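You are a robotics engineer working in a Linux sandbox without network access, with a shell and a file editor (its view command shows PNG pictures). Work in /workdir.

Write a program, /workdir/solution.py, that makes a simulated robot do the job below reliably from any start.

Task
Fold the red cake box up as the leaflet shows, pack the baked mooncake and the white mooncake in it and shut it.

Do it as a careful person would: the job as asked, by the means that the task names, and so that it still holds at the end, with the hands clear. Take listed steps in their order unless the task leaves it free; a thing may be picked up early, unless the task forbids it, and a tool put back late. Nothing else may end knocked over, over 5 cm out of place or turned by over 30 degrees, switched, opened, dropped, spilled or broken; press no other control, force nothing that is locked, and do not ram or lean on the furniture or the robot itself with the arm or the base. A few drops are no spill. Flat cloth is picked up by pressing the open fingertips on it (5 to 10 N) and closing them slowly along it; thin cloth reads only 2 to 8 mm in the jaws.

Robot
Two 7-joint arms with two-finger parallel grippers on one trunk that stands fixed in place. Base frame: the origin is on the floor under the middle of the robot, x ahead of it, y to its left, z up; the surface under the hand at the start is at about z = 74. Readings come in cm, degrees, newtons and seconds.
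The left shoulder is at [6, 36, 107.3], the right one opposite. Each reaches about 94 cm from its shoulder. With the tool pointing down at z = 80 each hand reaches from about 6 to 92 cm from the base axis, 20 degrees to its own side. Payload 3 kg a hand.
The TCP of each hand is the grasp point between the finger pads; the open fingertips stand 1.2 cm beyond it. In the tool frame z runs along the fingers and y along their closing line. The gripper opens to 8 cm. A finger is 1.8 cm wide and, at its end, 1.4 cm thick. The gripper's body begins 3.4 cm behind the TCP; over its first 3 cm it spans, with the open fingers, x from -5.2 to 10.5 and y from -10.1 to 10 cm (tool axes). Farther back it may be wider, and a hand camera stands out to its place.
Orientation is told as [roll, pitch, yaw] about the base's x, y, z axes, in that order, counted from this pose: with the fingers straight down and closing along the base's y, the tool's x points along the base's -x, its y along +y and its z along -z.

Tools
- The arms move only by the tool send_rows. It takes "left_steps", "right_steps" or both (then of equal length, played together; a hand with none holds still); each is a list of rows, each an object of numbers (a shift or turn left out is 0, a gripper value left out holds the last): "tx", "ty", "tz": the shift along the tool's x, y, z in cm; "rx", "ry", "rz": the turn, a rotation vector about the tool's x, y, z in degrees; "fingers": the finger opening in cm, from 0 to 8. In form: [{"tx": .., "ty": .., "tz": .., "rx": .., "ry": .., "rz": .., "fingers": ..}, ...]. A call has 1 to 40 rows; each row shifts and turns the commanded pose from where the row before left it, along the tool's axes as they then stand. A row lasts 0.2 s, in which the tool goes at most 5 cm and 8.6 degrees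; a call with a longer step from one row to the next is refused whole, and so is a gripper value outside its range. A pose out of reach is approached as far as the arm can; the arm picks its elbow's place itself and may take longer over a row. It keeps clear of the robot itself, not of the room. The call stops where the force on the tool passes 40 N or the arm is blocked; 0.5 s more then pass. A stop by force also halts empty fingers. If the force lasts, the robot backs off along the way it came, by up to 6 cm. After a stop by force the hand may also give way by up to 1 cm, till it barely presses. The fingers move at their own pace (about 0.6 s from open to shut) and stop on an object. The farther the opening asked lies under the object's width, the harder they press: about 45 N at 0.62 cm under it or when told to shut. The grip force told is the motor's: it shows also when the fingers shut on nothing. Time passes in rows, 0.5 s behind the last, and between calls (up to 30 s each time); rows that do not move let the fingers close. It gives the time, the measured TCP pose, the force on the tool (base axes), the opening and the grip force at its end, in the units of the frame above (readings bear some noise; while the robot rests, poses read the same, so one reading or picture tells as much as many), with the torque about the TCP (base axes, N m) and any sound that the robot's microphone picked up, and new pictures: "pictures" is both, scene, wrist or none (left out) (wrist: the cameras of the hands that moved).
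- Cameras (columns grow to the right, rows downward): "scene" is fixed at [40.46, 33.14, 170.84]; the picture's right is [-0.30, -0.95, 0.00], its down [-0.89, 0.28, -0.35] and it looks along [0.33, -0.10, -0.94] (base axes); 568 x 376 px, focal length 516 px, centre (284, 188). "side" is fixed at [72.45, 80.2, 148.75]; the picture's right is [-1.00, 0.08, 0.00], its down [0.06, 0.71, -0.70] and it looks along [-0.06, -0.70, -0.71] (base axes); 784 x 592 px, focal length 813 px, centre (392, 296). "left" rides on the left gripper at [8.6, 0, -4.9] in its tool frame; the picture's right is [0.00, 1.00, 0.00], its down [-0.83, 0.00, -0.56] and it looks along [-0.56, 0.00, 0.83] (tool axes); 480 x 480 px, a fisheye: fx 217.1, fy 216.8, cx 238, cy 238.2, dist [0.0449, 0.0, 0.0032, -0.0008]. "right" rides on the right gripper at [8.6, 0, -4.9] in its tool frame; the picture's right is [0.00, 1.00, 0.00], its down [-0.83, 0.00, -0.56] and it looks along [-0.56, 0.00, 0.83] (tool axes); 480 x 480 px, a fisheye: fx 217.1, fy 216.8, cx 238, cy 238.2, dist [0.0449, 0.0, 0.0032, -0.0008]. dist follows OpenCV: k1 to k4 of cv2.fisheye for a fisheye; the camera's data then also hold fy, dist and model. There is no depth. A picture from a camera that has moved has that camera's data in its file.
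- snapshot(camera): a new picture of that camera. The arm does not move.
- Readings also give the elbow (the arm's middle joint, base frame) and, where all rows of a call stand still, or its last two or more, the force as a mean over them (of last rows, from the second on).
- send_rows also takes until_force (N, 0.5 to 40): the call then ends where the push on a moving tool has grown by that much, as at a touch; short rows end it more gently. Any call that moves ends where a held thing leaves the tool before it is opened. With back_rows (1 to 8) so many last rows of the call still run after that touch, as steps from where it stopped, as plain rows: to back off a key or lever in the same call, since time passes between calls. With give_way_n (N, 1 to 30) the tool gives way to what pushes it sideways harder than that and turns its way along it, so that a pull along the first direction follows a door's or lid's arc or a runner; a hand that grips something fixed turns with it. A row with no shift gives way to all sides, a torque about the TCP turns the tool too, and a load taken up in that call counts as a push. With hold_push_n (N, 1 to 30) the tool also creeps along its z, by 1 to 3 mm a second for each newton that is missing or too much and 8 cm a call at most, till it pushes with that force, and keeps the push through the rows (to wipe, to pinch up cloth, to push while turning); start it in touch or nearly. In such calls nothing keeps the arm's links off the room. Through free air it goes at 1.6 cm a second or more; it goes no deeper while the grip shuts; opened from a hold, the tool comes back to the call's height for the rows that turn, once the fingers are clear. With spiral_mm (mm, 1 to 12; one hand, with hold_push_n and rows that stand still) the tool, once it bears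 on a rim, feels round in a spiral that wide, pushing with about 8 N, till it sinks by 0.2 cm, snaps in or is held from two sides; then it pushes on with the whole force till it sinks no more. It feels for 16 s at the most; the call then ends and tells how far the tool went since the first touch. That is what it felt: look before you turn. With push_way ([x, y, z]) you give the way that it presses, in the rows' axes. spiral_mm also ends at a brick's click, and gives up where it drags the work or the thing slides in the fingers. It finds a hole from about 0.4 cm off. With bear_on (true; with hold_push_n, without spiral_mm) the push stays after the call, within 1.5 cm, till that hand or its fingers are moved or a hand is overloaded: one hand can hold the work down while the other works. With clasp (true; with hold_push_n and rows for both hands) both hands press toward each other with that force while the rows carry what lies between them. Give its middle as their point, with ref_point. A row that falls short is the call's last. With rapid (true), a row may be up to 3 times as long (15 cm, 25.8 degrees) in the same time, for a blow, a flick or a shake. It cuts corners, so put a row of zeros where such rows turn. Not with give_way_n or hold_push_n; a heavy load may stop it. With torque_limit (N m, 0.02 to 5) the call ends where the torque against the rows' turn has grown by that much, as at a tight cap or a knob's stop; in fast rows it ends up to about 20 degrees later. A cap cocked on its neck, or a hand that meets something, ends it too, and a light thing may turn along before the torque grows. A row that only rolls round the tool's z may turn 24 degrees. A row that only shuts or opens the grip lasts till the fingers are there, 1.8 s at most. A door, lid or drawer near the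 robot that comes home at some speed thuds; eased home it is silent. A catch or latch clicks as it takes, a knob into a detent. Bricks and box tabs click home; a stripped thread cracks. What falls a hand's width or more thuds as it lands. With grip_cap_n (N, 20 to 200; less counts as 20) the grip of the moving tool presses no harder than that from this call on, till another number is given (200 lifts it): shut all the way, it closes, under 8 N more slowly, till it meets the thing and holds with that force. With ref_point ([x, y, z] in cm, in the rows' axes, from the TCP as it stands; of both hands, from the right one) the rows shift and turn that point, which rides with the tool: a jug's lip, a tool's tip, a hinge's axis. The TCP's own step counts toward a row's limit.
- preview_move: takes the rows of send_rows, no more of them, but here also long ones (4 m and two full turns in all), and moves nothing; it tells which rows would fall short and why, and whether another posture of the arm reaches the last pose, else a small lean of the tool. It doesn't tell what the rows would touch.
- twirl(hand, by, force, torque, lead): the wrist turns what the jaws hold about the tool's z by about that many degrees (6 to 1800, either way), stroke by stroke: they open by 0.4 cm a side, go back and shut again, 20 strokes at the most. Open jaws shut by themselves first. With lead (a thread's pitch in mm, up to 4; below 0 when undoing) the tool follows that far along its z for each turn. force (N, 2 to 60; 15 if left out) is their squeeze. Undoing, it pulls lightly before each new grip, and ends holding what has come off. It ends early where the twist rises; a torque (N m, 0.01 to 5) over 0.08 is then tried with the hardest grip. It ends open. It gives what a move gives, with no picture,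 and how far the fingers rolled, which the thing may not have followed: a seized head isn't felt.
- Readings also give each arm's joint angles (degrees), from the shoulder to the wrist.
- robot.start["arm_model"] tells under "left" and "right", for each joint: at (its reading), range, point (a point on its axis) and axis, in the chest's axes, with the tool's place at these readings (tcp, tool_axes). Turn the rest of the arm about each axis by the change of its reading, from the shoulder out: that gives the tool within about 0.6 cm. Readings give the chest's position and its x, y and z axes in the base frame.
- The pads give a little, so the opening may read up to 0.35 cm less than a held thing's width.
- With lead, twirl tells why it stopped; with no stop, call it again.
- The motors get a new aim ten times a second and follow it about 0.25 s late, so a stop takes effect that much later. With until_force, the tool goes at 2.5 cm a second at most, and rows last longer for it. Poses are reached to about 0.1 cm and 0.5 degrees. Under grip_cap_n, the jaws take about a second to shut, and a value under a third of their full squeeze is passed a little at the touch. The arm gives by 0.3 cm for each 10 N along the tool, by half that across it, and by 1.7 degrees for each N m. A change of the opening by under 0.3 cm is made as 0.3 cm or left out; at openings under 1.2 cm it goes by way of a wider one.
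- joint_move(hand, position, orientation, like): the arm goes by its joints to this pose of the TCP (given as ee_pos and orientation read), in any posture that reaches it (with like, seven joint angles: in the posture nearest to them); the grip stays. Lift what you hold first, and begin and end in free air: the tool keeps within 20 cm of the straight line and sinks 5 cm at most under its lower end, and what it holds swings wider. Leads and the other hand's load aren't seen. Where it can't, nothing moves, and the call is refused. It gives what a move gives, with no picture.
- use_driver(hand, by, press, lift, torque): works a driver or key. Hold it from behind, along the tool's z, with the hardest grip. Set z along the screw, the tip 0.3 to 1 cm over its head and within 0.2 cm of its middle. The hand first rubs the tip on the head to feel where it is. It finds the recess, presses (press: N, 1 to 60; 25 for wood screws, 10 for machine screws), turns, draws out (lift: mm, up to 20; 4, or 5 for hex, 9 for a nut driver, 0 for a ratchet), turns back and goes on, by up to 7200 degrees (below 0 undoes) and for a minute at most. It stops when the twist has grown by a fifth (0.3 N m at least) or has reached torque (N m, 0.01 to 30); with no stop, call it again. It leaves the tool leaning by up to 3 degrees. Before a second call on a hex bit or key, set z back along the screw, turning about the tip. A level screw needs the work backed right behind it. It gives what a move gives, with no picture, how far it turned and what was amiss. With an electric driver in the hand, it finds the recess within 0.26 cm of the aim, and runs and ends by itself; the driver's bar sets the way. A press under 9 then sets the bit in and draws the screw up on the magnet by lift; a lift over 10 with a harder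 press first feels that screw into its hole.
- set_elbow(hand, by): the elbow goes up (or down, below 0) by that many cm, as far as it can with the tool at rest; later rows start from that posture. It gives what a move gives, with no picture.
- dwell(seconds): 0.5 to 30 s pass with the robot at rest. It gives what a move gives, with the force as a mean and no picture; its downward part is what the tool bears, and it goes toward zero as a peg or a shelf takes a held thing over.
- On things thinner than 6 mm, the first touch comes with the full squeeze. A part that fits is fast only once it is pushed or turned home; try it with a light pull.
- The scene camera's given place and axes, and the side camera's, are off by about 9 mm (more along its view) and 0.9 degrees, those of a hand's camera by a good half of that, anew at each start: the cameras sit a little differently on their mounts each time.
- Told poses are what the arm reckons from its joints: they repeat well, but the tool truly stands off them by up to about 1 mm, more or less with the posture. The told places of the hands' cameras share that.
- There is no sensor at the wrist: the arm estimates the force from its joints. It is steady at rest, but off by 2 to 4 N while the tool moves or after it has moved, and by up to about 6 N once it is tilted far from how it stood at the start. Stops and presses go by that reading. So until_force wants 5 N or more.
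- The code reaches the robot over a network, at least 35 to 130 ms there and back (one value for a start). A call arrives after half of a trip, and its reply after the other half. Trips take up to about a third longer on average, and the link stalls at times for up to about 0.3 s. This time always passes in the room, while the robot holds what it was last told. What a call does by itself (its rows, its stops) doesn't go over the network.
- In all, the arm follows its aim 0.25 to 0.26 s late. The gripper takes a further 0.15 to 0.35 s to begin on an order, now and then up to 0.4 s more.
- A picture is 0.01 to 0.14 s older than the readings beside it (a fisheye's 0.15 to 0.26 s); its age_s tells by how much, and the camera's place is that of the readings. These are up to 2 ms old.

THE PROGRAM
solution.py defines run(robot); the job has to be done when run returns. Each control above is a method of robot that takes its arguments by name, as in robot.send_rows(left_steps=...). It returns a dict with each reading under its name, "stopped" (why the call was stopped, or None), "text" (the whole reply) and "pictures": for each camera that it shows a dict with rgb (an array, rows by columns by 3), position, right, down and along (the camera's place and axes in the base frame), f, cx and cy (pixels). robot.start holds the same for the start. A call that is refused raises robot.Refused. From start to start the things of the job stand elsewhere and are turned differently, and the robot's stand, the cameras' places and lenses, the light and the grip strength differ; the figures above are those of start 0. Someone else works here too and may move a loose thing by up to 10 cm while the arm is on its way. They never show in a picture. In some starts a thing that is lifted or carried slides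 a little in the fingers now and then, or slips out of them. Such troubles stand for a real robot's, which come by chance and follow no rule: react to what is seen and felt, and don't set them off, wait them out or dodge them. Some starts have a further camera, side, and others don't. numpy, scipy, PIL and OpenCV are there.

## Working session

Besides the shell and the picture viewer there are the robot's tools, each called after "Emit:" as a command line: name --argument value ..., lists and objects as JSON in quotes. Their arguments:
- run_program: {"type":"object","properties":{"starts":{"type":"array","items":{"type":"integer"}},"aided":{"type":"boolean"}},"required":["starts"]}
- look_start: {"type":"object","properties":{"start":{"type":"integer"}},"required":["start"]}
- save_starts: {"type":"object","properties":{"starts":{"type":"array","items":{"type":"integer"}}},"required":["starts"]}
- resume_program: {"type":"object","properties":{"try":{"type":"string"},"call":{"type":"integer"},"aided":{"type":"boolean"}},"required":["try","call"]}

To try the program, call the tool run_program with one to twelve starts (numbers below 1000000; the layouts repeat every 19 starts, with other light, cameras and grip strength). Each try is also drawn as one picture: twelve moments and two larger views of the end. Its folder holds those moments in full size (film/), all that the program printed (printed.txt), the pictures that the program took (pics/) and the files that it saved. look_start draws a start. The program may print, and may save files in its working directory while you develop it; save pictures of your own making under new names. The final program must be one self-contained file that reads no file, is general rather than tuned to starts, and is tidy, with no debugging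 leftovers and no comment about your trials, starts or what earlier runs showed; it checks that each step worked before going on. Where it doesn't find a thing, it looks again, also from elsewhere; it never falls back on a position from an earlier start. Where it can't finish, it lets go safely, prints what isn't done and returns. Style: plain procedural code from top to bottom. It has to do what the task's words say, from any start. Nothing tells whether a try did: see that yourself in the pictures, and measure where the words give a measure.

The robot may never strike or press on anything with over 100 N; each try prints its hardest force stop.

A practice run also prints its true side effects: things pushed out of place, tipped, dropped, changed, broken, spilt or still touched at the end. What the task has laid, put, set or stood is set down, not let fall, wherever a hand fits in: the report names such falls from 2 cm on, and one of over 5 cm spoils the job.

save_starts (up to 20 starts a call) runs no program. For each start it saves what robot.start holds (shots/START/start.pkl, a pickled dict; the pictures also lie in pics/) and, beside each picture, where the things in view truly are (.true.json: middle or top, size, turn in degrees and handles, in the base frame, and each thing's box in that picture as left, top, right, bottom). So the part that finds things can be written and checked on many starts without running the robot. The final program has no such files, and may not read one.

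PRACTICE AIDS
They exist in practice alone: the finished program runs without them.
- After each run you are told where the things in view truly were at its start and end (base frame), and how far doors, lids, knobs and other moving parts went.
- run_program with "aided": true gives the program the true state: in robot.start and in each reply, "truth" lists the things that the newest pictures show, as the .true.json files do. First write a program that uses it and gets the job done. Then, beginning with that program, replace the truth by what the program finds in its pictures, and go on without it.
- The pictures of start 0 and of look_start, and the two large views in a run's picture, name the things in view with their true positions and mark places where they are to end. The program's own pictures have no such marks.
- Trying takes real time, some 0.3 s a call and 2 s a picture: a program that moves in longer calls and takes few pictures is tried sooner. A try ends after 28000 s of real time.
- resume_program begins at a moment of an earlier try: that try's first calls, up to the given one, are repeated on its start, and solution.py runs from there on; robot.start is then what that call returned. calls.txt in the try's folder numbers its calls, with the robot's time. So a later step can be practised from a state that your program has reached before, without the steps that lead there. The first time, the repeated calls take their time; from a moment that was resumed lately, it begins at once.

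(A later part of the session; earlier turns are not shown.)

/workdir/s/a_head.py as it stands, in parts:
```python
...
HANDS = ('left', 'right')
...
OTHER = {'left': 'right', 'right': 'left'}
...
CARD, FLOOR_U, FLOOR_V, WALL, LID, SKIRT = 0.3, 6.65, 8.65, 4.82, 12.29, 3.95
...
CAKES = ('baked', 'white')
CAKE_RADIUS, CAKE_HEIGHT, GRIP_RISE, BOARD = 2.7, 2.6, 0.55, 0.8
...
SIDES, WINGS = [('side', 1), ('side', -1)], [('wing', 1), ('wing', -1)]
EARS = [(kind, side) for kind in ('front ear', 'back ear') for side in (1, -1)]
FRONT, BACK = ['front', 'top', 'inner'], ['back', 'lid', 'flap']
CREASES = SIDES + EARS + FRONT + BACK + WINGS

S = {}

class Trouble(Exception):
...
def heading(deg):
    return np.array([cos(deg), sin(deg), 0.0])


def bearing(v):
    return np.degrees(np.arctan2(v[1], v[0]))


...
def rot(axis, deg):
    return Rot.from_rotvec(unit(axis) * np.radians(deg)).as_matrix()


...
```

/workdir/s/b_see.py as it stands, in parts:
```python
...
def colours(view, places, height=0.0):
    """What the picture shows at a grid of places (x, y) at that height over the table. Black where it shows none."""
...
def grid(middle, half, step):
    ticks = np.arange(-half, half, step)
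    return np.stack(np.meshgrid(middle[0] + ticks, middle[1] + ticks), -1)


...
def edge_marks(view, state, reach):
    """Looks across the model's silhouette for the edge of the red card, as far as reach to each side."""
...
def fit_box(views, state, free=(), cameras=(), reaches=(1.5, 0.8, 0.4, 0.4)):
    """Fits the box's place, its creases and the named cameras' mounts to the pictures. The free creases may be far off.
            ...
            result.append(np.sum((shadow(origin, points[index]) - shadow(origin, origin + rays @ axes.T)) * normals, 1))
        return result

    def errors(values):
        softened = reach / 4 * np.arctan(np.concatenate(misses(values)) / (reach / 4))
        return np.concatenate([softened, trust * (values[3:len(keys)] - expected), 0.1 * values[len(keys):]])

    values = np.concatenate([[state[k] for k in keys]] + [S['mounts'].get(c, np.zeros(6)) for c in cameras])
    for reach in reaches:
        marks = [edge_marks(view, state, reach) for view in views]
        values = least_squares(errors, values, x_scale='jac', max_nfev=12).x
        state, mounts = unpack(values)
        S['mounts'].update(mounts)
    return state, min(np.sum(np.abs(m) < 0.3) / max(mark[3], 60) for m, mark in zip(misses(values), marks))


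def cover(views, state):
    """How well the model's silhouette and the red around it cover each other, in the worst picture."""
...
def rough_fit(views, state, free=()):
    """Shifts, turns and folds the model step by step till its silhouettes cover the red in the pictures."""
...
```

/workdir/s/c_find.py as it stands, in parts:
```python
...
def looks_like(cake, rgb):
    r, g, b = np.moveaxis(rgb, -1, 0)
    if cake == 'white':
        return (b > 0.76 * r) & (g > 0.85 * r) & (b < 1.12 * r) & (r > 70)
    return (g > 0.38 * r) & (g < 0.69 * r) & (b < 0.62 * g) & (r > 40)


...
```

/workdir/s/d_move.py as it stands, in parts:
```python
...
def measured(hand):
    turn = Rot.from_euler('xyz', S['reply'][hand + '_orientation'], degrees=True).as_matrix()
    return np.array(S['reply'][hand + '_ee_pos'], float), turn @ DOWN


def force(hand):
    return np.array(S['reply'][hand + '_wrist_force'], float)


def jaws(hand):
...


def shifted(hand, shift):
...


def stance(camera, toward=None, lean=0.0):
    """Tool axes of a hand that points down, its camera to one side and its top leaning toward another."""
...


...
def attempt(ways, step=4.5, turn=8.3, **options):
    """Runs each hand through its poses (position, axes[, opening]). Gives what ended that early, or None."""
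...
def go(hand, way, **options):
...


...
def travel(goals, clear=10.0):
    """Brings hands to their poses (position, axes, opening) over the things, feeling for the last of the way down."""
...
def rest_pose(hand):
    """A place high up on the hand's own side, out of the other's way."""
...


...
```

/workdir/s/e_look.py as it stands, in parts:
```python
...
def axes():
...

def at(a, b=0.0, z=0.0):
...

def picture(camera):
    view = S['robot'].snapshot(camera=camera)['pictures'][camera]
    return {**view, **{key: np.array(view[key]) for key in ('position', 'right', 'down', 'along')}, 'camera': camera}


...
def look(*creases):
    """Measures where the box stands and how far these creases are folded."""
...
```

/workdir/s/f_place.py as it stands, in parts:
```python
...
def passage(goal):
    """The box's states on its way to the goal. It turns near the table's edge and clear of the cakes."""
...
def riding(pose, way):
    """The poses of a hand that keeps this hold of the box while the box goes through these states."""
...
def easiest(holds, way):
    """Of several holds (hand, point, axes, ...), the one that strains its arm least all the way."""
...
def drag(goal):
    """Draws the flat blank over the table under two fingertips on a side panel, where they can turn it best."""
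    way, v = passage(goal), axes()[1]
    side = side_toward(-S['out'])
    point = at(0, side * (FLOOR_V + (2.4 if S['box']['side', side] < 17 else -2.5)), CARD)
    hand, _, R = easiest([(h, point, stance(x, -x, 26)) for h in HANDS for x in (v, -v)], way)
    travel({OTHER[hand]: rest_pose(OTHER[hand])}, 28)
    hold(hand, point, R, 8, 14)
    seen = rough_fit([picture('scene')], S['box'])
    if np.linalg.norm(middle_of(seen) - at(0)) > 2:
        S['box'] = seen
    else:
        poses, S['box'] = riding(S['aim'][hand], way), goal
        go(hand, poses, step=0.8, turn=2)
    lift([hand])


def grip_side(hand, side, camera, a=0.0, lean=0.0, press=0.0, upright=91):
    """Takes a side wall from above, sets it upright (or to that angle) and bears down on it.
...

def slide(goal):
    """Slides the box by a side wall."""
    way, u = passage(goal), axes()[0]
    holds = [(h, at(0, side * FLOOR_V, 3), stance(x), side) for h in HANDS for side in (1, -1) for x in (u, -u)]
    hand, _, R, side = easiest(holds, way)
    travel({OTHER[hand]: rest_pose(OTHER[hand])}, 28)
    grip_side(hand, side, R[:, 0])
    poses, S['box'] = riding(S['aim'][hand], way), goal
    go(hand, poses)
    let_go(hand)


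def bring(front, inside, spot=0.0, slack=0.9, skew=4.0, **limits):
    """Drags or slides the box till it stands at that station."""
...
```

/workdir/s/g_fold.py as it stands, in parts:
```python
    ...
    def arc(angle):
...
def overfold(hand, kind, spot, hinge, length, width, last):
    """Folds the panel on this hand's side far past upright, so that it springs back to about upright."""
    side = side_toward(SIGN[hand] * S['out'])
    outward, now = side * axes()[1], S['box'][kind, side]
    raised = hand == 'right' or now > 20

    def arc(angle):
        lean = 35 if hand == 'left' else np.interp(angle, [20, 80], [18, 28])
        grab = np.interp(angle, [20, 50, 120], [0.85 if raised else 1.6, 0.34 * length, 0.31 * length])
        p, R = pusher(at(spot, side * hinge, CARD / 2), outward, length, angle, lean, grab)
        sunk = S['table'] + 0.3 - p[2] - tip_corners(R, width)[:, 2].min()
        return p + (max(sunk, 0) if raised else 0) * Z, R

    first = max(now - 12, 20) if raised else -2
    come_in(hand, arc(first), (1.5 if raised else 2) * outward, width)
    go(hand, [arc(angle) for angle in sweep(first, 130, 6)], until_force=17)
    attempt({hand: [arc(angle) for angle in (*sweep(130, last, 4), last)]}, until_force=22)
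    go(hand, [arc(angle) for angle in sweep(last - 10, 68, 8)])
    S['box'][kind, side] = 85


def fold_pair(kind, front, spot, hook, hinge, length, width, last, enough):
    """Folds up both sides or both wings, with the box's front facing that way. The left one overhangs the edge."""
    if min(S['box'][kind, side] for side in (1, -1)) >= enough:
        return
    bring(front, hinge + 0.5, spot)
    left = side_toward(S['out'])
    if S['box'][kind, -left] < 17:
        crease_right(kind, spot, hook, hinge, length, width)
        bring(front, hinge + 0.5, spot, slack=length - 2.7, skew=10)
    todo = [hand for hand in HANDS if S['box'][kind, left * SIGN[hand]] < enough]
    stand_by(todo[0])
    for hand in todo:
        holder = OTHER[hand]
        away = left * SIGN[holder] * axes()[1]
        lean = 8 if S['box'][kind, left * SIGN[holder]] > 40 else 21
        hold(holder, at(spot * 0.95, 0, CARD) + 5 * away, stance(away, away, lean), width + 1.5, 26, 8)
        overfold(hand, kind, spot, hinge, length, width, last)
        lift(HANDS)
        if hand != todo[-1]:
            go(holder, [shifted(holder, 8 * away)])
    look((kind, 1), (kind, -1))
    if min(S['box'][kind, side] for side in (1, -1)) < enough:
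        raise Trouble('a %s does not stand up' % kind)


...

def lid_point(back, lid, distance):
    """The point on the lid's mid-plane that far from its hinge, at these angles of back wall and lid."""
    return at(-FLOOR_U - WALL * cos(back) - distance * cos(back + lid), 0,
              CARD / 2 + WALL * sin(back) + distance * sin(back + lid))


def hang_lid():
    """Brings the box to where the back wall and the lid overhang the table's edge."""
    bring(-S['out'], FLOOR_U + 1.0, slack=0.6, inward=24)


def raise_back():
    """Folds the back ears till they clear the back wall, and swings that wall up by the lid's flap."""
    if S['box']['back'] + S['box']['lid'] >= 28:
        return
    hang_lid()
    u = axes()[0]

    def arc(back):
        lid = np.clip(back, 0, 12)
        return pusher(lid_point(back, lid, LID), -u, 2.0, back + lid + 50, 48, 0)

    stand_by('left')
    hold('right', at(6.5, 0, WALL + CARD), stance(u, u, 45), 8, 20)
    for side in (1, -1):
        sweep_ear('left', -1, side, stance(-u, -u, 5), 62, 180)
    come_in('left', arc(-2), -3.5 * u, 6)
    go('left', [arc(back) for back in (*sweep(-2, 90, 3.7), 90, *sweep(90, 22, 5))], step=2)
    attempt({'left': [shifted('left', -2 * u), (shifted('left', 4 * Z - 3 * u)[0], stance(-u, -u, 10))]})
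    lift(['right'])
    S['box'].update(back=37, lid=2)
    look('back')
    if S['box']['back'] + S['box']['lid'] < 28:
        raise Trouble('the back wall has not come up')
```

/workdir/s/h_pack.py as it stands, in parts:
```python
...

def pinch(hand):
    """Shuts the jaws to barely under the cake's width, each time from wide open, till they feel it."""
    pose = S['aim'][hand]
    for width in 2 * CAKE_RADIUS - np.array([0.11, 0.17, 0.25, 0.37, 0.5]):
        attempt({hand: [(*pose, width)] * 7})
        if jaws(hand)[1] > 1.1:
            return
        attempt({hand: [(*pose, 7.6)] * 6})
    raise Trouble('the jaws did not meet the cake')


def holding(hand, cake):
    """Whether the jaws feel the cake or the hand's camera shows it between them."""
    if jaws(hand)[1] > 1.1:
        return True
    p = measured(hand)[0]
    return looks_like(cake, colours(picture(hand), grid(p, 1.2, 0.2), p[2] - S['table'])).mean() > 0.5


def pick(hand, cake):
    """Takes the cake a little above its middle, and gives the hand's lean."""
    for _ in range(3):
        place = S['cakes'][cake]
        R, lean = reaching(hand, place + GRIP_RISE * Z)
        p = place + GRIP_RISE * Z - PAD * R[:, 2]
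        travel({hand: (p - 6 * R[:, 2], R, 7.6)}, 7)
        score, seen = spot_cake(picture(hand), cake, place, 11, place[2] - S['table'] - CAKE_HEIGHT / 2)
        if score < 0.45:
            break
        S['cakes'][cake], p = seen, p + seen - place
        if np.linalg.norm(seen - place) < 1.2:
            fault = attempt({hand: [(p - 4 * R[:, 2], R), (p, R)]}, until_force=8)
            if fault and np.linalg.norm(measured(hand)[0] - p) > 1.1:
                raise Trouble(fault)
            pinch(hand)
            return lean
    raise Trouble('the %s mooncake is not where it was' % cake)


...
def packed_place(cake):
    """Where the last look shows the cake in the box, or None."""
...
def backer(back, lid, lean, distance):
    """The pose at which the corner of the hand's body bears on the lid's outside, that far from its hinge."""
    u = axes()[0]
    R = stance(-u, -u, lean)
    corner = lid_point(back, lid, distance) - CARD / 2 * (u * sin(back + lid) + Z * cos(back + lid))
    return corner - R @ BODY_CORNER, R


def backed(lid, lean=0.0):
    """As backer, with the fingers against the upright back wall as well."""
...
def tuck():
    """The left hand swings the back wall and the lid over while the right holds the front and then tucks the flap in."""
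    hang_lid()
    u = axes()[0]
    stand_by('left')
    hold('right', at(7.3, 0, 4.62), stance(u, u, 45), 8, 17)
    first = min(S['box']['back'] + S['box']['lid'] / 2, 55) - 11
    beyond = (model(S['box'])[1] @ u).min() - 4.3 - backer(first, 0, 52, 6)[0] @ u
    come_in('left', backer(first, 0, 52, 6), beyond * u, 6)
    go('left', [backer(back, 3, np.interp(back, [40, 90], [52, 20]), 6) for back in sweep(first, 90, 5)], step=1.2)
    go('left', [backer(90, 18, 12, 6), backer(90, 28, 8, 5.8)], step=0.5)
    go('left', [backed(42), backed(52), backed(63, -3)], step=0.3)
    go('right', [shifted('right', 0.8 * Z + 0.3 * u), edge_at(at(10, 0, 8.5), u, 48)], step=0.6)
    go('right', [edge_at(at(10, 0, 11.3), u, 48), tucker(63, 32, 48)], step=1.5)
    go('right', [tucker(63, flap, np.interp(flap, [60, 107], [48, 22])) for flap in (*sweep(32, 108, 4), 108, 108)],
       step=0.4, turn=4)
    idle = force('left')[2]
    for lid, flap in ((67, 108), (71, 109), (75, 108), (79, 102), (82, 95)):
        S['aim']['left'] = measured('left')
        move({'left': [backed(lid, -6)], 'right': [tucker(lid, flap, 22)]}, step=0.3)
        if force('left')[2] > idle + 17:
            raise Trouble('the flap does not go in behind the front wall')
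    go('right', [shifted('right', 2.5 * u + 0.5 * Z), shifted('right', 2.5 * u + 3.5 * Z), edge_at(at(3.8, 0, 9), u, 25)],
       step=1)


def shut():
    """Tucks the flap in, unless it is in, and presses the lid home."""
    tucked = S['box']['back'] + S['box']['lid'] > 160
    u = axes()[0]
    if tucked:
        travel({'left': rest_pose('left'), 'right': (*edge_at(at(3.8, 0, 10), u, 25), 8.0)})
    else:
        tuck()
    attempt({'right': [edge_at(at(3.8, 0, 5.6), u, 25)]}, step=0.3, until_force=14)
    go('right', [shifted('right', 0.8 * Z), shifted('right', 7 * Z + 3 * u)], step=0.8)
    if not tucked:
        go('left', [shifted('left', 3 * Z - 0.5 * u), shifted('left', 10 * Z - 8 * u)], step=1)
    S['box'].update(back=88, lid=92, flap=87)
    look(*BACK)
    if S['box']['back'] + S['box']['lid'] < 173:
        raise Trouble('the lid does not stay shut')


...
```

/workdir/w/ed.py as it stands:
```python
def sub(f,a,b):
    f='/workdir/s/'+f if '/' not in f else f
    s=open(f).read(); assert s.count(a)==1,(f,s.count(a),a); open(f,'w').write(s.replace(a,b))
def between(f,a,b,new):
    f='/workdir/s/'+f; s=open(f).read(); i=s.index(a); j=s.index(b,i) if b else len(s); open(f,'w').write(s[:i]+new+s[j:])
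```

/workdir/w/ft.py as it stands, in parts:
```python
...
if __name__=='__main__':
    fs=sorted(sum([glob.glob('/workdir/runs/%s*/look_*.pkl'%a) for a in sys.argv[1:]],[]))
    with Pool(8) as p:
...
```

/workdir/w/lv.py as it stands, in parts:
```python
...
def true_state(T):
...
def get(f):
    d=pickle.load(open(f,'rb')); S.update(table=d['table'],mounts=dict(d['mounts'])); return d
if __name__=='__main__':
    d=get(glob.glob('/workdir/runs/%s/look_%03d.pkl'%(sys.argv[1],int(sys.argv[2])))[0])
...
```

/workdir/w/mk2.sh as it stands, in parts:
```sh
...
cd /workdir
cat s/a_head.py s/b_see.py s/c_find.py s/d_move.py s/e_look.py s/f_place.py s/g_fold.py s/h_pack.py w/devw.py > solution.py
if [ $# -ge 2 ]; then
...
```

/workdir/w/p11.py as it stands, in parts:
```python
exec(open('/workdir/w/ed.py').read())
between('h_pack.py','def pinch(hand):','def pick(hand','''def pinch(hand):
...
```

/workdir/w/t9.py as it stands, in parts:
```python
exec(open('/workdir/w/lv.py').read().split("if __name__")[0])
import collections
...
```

```bash
cd /workdir; cat > w/p12.py <<'E'
exec(open('/workdir/w/ed.py').read())
between('h_pack.py','def pinch(hand):','def pick(hand','''def pinch(hand):
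    """Shuts the jaws to barely under the cake's width, each time from wide open, till they hold it lightly."""
    pose, width = S['aim'][hand], 2 * CAKE_RADIUS - 0.13
    for _ in range(9):
        attempt({hand: [(*pose, width)] * 7})
        squeeze = jaws(hand)[1]
        if squeeze > 1.9:
            return
        attempt({hand: [(*pose, 7.6)] * 6})
        width -= (2.4 - squeeze) / 25
    raise Trouble('the jaws did not meet the cake')


def holding(hand, cake):
    """Whether the jaws feel the cake or the hand's camera shows it between them."""
    if jaws(hand)[1] > 1.1:
        return True
    p = measured(hand)[0]
    return looks_like(cake, colours(picture(hand), grid(p, 1.2, 0.2), p[2] - S['table'])).mean() > 0.7


''')
sub('d_move.py','''                raise Trouble(fault)
        S['aim'][hand] = measured(hand)
''','''                raise Trouble(fault)
            if 'stretched' in S['reply']['text']:
                attempt({hand: [shifted(hand, (way[-1][0][2] - S['aim'][hand][0][2]) * Z)]}, until_force=10)
        S['aim'][hand] = measured(hand)
''')
sub('a_head.py','''CREASES = SIDES + EARS + FRONT + BACK + WINGS
''','''CREASES = SIDES + EARS + FRONT + BACK + WINGS
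RANGES = {**dict.fromkeys(CREASES, (-40, 185)), 'back': (-15, 91), 'lid': (-25, 96), 'flap': (-25, 125)}
''')
sub('b_see.py','''    for reach in reaches:
        marks = [edge_marks(view, state, reach) for view in views]
        values = least_squares(errors, values, x_scale='jac', max_nfev=12).x
''','''    bounds = np.transpose([RANGES.get(key, (-np.inf, np.inf)) for key in keys + [None] * 6 * len(cameras)])
    for reach in reaches:
        marks = [edge_marks(view, state, reach) for view in views]
        values = least_squares(errors, np.clip(values, *bounds), bounds=bounds, x_scale='jac', max_nfev=12).x
''')
between('g_fold.py','def hang_lid():','    u = axes()[0]\n\n    def arc(back)','''def lid_rise():
    """The angle at which the lid's end stands over the foot of the back wall."""
    end = lid_point(S['box']['back'], S['box']['lid'], LID) - at(-FLOOR_U)
    return bearing([-end @ axes()[0], end[2]])


def hang_lid(slack, skew):
    """Brings the box to where the back wall and the lid overhang the table's edge, turned toward the robot's left."""
    front = rot(Z, np.clip(90 - bearing(S['out']), -25, 25)) @ -S['out']
    bring(front, FLOOR_U + 1.0, slack=slack, skew=skew, inward=24)


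def raise_back():
    """Folds the back ears till they clear the back wall, and swings that wall up by the lid's flap."""
    if lid_rise() >= 24:
        return
    hang_lid(0.6, 4)
''')
sub('g_fold.py','''    look('back')
    if S['box']['back'] + S['box']['lid'] < 28:''','''    look('back', 'lid')
    if lid_rise() < 24:''')
sub('g_fold.py','''grab = np.interp(angle, [20, 50, 120], [0.85 if raised else 1.6, 0.34 * length, 0.31 * length])''',
'''grab = np.interp(angle, [20, 50, 140, 175], [0.85 if raised else 1.6, 0.34 * length, 0.31 * length, end_grab])''')
sub('g_fold.py','''    raised = hand == 'right' or now > 20
''','''    raised, end_grab = hand == 'right' or now > 20, 0.5 if kind == 'wing' else 1.5
''')
sub('g_fold.py',"at(spot * 0.95, 0, CARD) + 5 * away","at(spot * 0.95, 0, CARD) + (5.6 if kind == 'wing' else 5) * away")
sub('h_pack.py','''    hang_lid()
''','''    hang_lid(1.3, 9)
''')
sub('h_pack.py',"first = min(S['box']['back'] + S['box']['lid'] / 2, 55) - 11","first = min(lid_rise(), 55) - 15")
sub('h_pack.py','''    go('left', [backed(42), backed(52), backed(63, -3)], step=0.3)
''','''    idle = force('left')[2]
    go('left', [backed(42), backed(52), backed(63, -3)], step=0.3)
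    if force('left')[2] > idle + 17:
        raise Trouble("the lid's wings do not go in")
''')
sub('h_pack.py',"""    if S['box']['back'] + S['box']['lid'] < 173:""","""    if S['box']['back'] + S['box']['lid'] < 173 or any(packed_place(cake) is not None for cake in CAKES):""")
between('f_place.py','def slide(goal):','    poses, S[\'box\'] = riding(S[\'aim\'][hand], way), goal\n    go(hand, poses)\n','''def slide(goal):
    """Slides the box by a side wall. Once the lid is up, the hand keeps to the front, clear of lid and cakes."""
    way, u = passage(goal), axes()[0]
    spot, cameras = (3.6, [u]) if lid_rise() > 24 else (0.0, [u, -u])
    holds = [(h, at(spot, side * FLOOR_V, 3), stance(x), side) for h in HANDS for side in (1, -1) for x in cameras]
    hand, _, R, side = easiest(holds, way)
    travel({OTHER[hand]: rest_pose(OTHER[hand])}, 28)
    grip_side(hand, side, R[:, 0], spot)
''')
# lid_point and lid_rise belong with the box's geometry
s=open('/workdir/s/g_fold.py').read(); i=s.index('def lid_point'); j=s.index('def hang_lid'); blk=s[i:j]
open('/workdir/s/g_fold.py','w').write(s[:i]+s[j:])
sub('e_look.py','def picture(camera):',blk+'def picture(camera):')
E
python w/p12.py; cat w/lv.py | head -30; cat > w/ft2.py <<'E'
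import sys,glob,time
exec(open('/workdir/w/lv.py').read().split("if __name__")[0])
from multiprocessing import Pool
def one(f):
    d=get(f); tr=true_state(d['T'])
    if not d['views'] or 'back' not in d['creases']: return None
    b=dict(d['before']); cr=d['creases'] if len(d['creases'])>1 else ('back','lid')
    st,share=fit_box(d['views'],rough_fit(d['views'],b,cr),cr); S['box']=st; S['views']=d['views']; S['edge']=999; S['out']=heading(90)
    r=lid_rise(); pk=[packed_place(c) is not None for c in CAKES]; S['box']=tr
    return '%s from %.0f %.0f sh %.2f cov %.2f b %.0f/%.0f l %.0f/%.0f f %.0f/%.0f rise %.0f/%.0f cakes %s'%(f[14:].replace('start','').replace('look_','').replace('.pkl',''),b['back'],b['lid'],share,cover(d['views'],st),st['back'],tr['back'],st['lid'],tr['lid'],st['flap'],tr['flap'],r,lid_rise(),pk)
if __name__=='__main__':
    fs=sorted(sum([glob.glob('/workdir/runs/%s*/look_*.pkl'%a) for a in sys.argv[1:]],[]))
    with Pool(2) as p:
        for o in p.map(one,fs):
            if o: print(o)
E
sh w/mk2.sh; OMP_NUM_THREADS=1 python w/ft2.py 048
```

```text
import sys,glob,pickle,time
import numpy as np
for f in ('a_head','b_see','c_find'): exec(open(f'/workdir/s/{f}.py').read())
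np.set_printoptions(precision=2,suppress=True,linewidth=200)
NAMES={'front':'front wall','top':'wall top','inner':'inner wall','back':'back wall','lid':'lid','flap':'lid flap'}
for sg,w in ((1,'right'),(-1,'left')):
    NAMES.update({('side',sg):w+' side',('front ear',sg):w+' front ear',('back ear',sg):w+' back ear',('wing',sg):w+' lid wing'})
def true_state(T):
    b=T['red cake box']; s={'x':b['centre'][0],'y':b['centre'][1],'yaw':wrap(b['yaw']-90),'floor':0.0}
    for k,n in NAMES.items(): s[k]=T.get('red cake box '+n,{}).get('now',0.0)
    return s
def pix(view,P):
    o,A=eye(view); x,y,z=((P-o)@A).T; r=np.hypot(x,y)+1e-9; th=np.arctan2(r,z)
    sc=th*np.polyval([*view['dist'][::-1],1],th**2)/r if view.get('model')=='fisheye' else 1/z
    return np.stack([view['cx']+view['f']*sc*x,view['cy']+view.get('fy',view['f'])*sc*y],-1)
def draw(view,state,col=(0,255,0),k=1.6):
    im=cv2.resize(view['rgb'][:,:,::-1].copy(),None,fx=k,fy=k,interpolation=cv2.INTER_CUBIC)
    for p in pix(view,model(state)[1]): cv2.circle(im,tuple(np.int32(np.round((p+0.5)*k-0.5))),1,col,-1)
    return im
def get(f):
    d=pickle.load(open(f,'rb')); S.update(table=d['table'],mounts=dict(d['mounts'])); return d
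if __name__=='__main__':
    d=get(glob.glob('/workdir/runs/%s/look_%03d.pkl'%(sys.argv[1],int(sys.argv[2])))[0])
    st=true_state(d['T']) if len(sys.argv)>3 else d['after']
    cv2.imwrite('/workdir/w/v.png',np.hstack([draw(v,st) for v in d['views']]))multiprocessing.pool.RemoteTraceback: 
"""
Traceback (most recent call last):
  File "/workdir/w/ft2.py", line 9, in one
    r=lid_rise(); pk=[packed_place(c) is not None for c in CAKES]; S['box']=tr
      ^^^^^^^^
NameError: name 'lid_rise' is not defined
"""

The above exception was the direct cause of the following exception:

Traceback (most recent call last):
  File "/workdir/w/ft2.py", line 14, in <module>
    for o in p.map(one,fs):
             ~~~~~^^^^^^^^
NameError: name 'lid_rise' is not defined
```

```bash
cd /workdir; sed -i "s/for f in ('a_head','b_see','c_find'):/for f in ('a_head','b_see','c_find','d_move','e_look','f_place','g_fold','h_pack'):/" w/lv.py; OMP_NUM_THREADS=1 python w/ft2.py 048
```

```text
048_0/365 from 37 2 sh 0.71 cov 0.87 b 30/3 l 1/0 f 42/42 rise 32/4 cakes [False, False]
048_0/458 from 34 2 sh 0.31 cov 0.68 b 76/-4 l 96/-80 f 35/73 rise 149/-64 cakes [True, False]
048_0/469 from 88 92 sh 0.70 cov 0.76 b 91/-4 l 83/-80 f 63/73 rise 153/-64 cakes [True, True]
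048_12/343 from 37 2 sh 0.76 cov 0.86 b 25/34 l 14/0 f 35/44 rise 36/34 cakes [False, False]
048_12/355 from 26 2 sh 0.77 cov 0.90 b 24/34 l 17/0 f 34/44 rise 36/34 cakes [False, False]
048_12/415 from 34 -0 sh 0.76 cov 0.88 b 24/34 l 15/0 f 34/44 rise 36/34 cakes [True, False]
048_12/484 from 26 13 sh 0.26 cov 0.65 b 48/4 l 96/-74 f 35/68 rise 122/-50 cakes [False, False]
048_12/549 from 15 -31 sh 0.67 cov 0.71 b 77/-0 l 96/-77 f 49/67 rise 150/-58 cakes [True, False]
048_12/560 from 88 92 sh 0.71 cov 0.74 b 91/-0 l 85/-77 f 66/67 rise 155/-58 cakes [True, False]
048_14/347 from 37 2 sh 0.81 cov 0.93 b 27/36 l 16/0 f 50/44 rise 40/37 cakes [False, False]
048_14/425 from 88 92 sh 0.95 cov 0.85 b 86/87 l 90/91 f 90/88 rise 154/156 cakes [False, False]
048_15/365 from 37 2 sh 0.74 cov 0.93 b 35/36 l 2/0 f 47/45 rise 37/37 cakes [False, False]
048_15/377 from 25 2 sh 0.81 cov 0.93 b 32/36 l 8/0 f 27/45 rise 38/37 cakes [False, False]
048_15/402 from 31 8 sh 0.79 cov 0.93 b 31/36 l 8/0 f 32/45 rise 37/37 cakes [False, False]
048_15/480 from 31 8 sh 0.59 cov 0.87 b 61/49 l 9/21 f 15/46 rise 67/64 cakes [True, True]
048_15/498 from 61 8 sh 0.80 cov 0.93 b 38/44 l 29/20 f 17/46 rise 59/59 cakes [True, True]
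048_18/352 from 37 2 sh 0.76 cov 0.94 b 28/35 l 14/0 f 51/45 rise 38/35 cakes [False, False]
048_18/399 from 28 2 sh 0.77 cov 0.92 b 26/35 l 17/0 f 49/45 rise 38/35 cakes [True, False]
048_18/431 from 30 8 sh 0.77 cov 0.91 b 24/35 l 20/0 f 45/45 rise 39/35 cakes [True, False]
048_2/337 from 37 2 sh 0.85 cov 0.94 b 29/36 l 13/0 f 24/45 rise 39/36 cakes [False, False]
048_2/349 from 26 2 sh 0.72 cov 0.86 b 19/36 l 28/0 f 28/45 rise 40/36 cakes [False, False]
048_2/429 from 88 92 sh 0.86 cov 0.84 b 85/87 l 89/94 f 48/86 rise 152/159 cakes [False, False]
048_6/321 from 37 2 sh 0.70 cov 0.91 b 30/36 l 11/0 f 24/43 rise 38/36 cakes [False, False]
048_6/346 from 28 2 sh 0.72 cov 0.88 b 20/36 l 26/0 f 37/43 rise 40/36 cakes [False, False]
048_6/421 from 88 92 sh 0.82 cov 0.83 b 90/90 l 85/92 f 62/88 rise 154/159 cakes [False, False]
048_8/374 from 37 2 sh 0.74 cov 0.92 b 33/36 l 4/0 f 43/44 rise 36/36 cakes [False, False]
048_8/386 from 25 2 sh 0.75 cov 0.92 b 31/36 l 6/0 f 43/44 rise 36/36 cakes [False, False]
048_8/463 from 88 92 sh 0.94 cov 0.85 b 90/90 l 87/91 f 68/89 rise 156/159 cakes [False, False]
048_8/475 from 100 -259 sh 0.62 cov 0.24 b 91/90 l -25/91 f -24/89 rise 73/159 cakes [False, False]
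048_8/505 from 90 -272 sh 0.93 cov 0.84 b 87/87 l 89/92 f 62/87 rise 155/157 cakes [False, False]
048_8/535 from 88 92 sh 0.90 cov 0.84 b 87/87 l 90/93 f 62/86 rise 156/158 cakes [False, False]
```

```bash
cd /workdir; python - <<'E'
exec(open('/workdir/w/ed.py').read())
sub('h_pack.py',"S['box']['lid'] < 173 or","S['box']['lid'] < 168 or")
E
sh w/mk2.sh; timeout 550 python w/mock.py 4 9 0 16 2>&1 | cut -c1-170 | tail -50
```

```text
0.4 s14 [joint 2.5 lj4 come_in:21<crease_right] [j5 129.4 l come_in:22<crease_right]
0.5 s33 [arm 2.8 l6/bulge fold_flap:231] [j5 128.7 l come_in:22<fold_flap]
0.6 s33 [miss -1.6 r overlook:40<look]
0.7 s33 [cake -0.2 lfinger carry:98<set_down] [joint 2.4 rj4 find_cake:31<pack] [miss -18.6 r find_cake:31<pack]
0.8 s33 [cake -0.1 lfinger carry:98<set_down] [joint 2.4 rj4 find_cake:31<pack] [miss -18.6 r find_cake:31<pack]
0.9 TROUBLE the lid does not stay shut
16.4 s14 [joint 1.5 lj4 come_in:21<overfold] [j5 131.1 l come_in:22<crease_right]
16.5 s33 [arm 2.7 l6/bulge fold_flap:231] [j5 130.4 l come_in:22<fold_flap]
16.6 s33 [miss -1.7 r overlook:40<look]
16.7 s33 [cake -0.1 lfinger carry:98<set_down] [joint 0.3 rj4 find_cake:31<pack] [miss -18.4 r find_cake:31<pack]
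16.8 s33 [cake -0.1 lfinger carry:98<set_down] [joint 0.3 rj4 find_cake:31<pack] [miss -18.4 r find_cake:31<pack]
16.9 TROUBLE the lid does not stay shut
```

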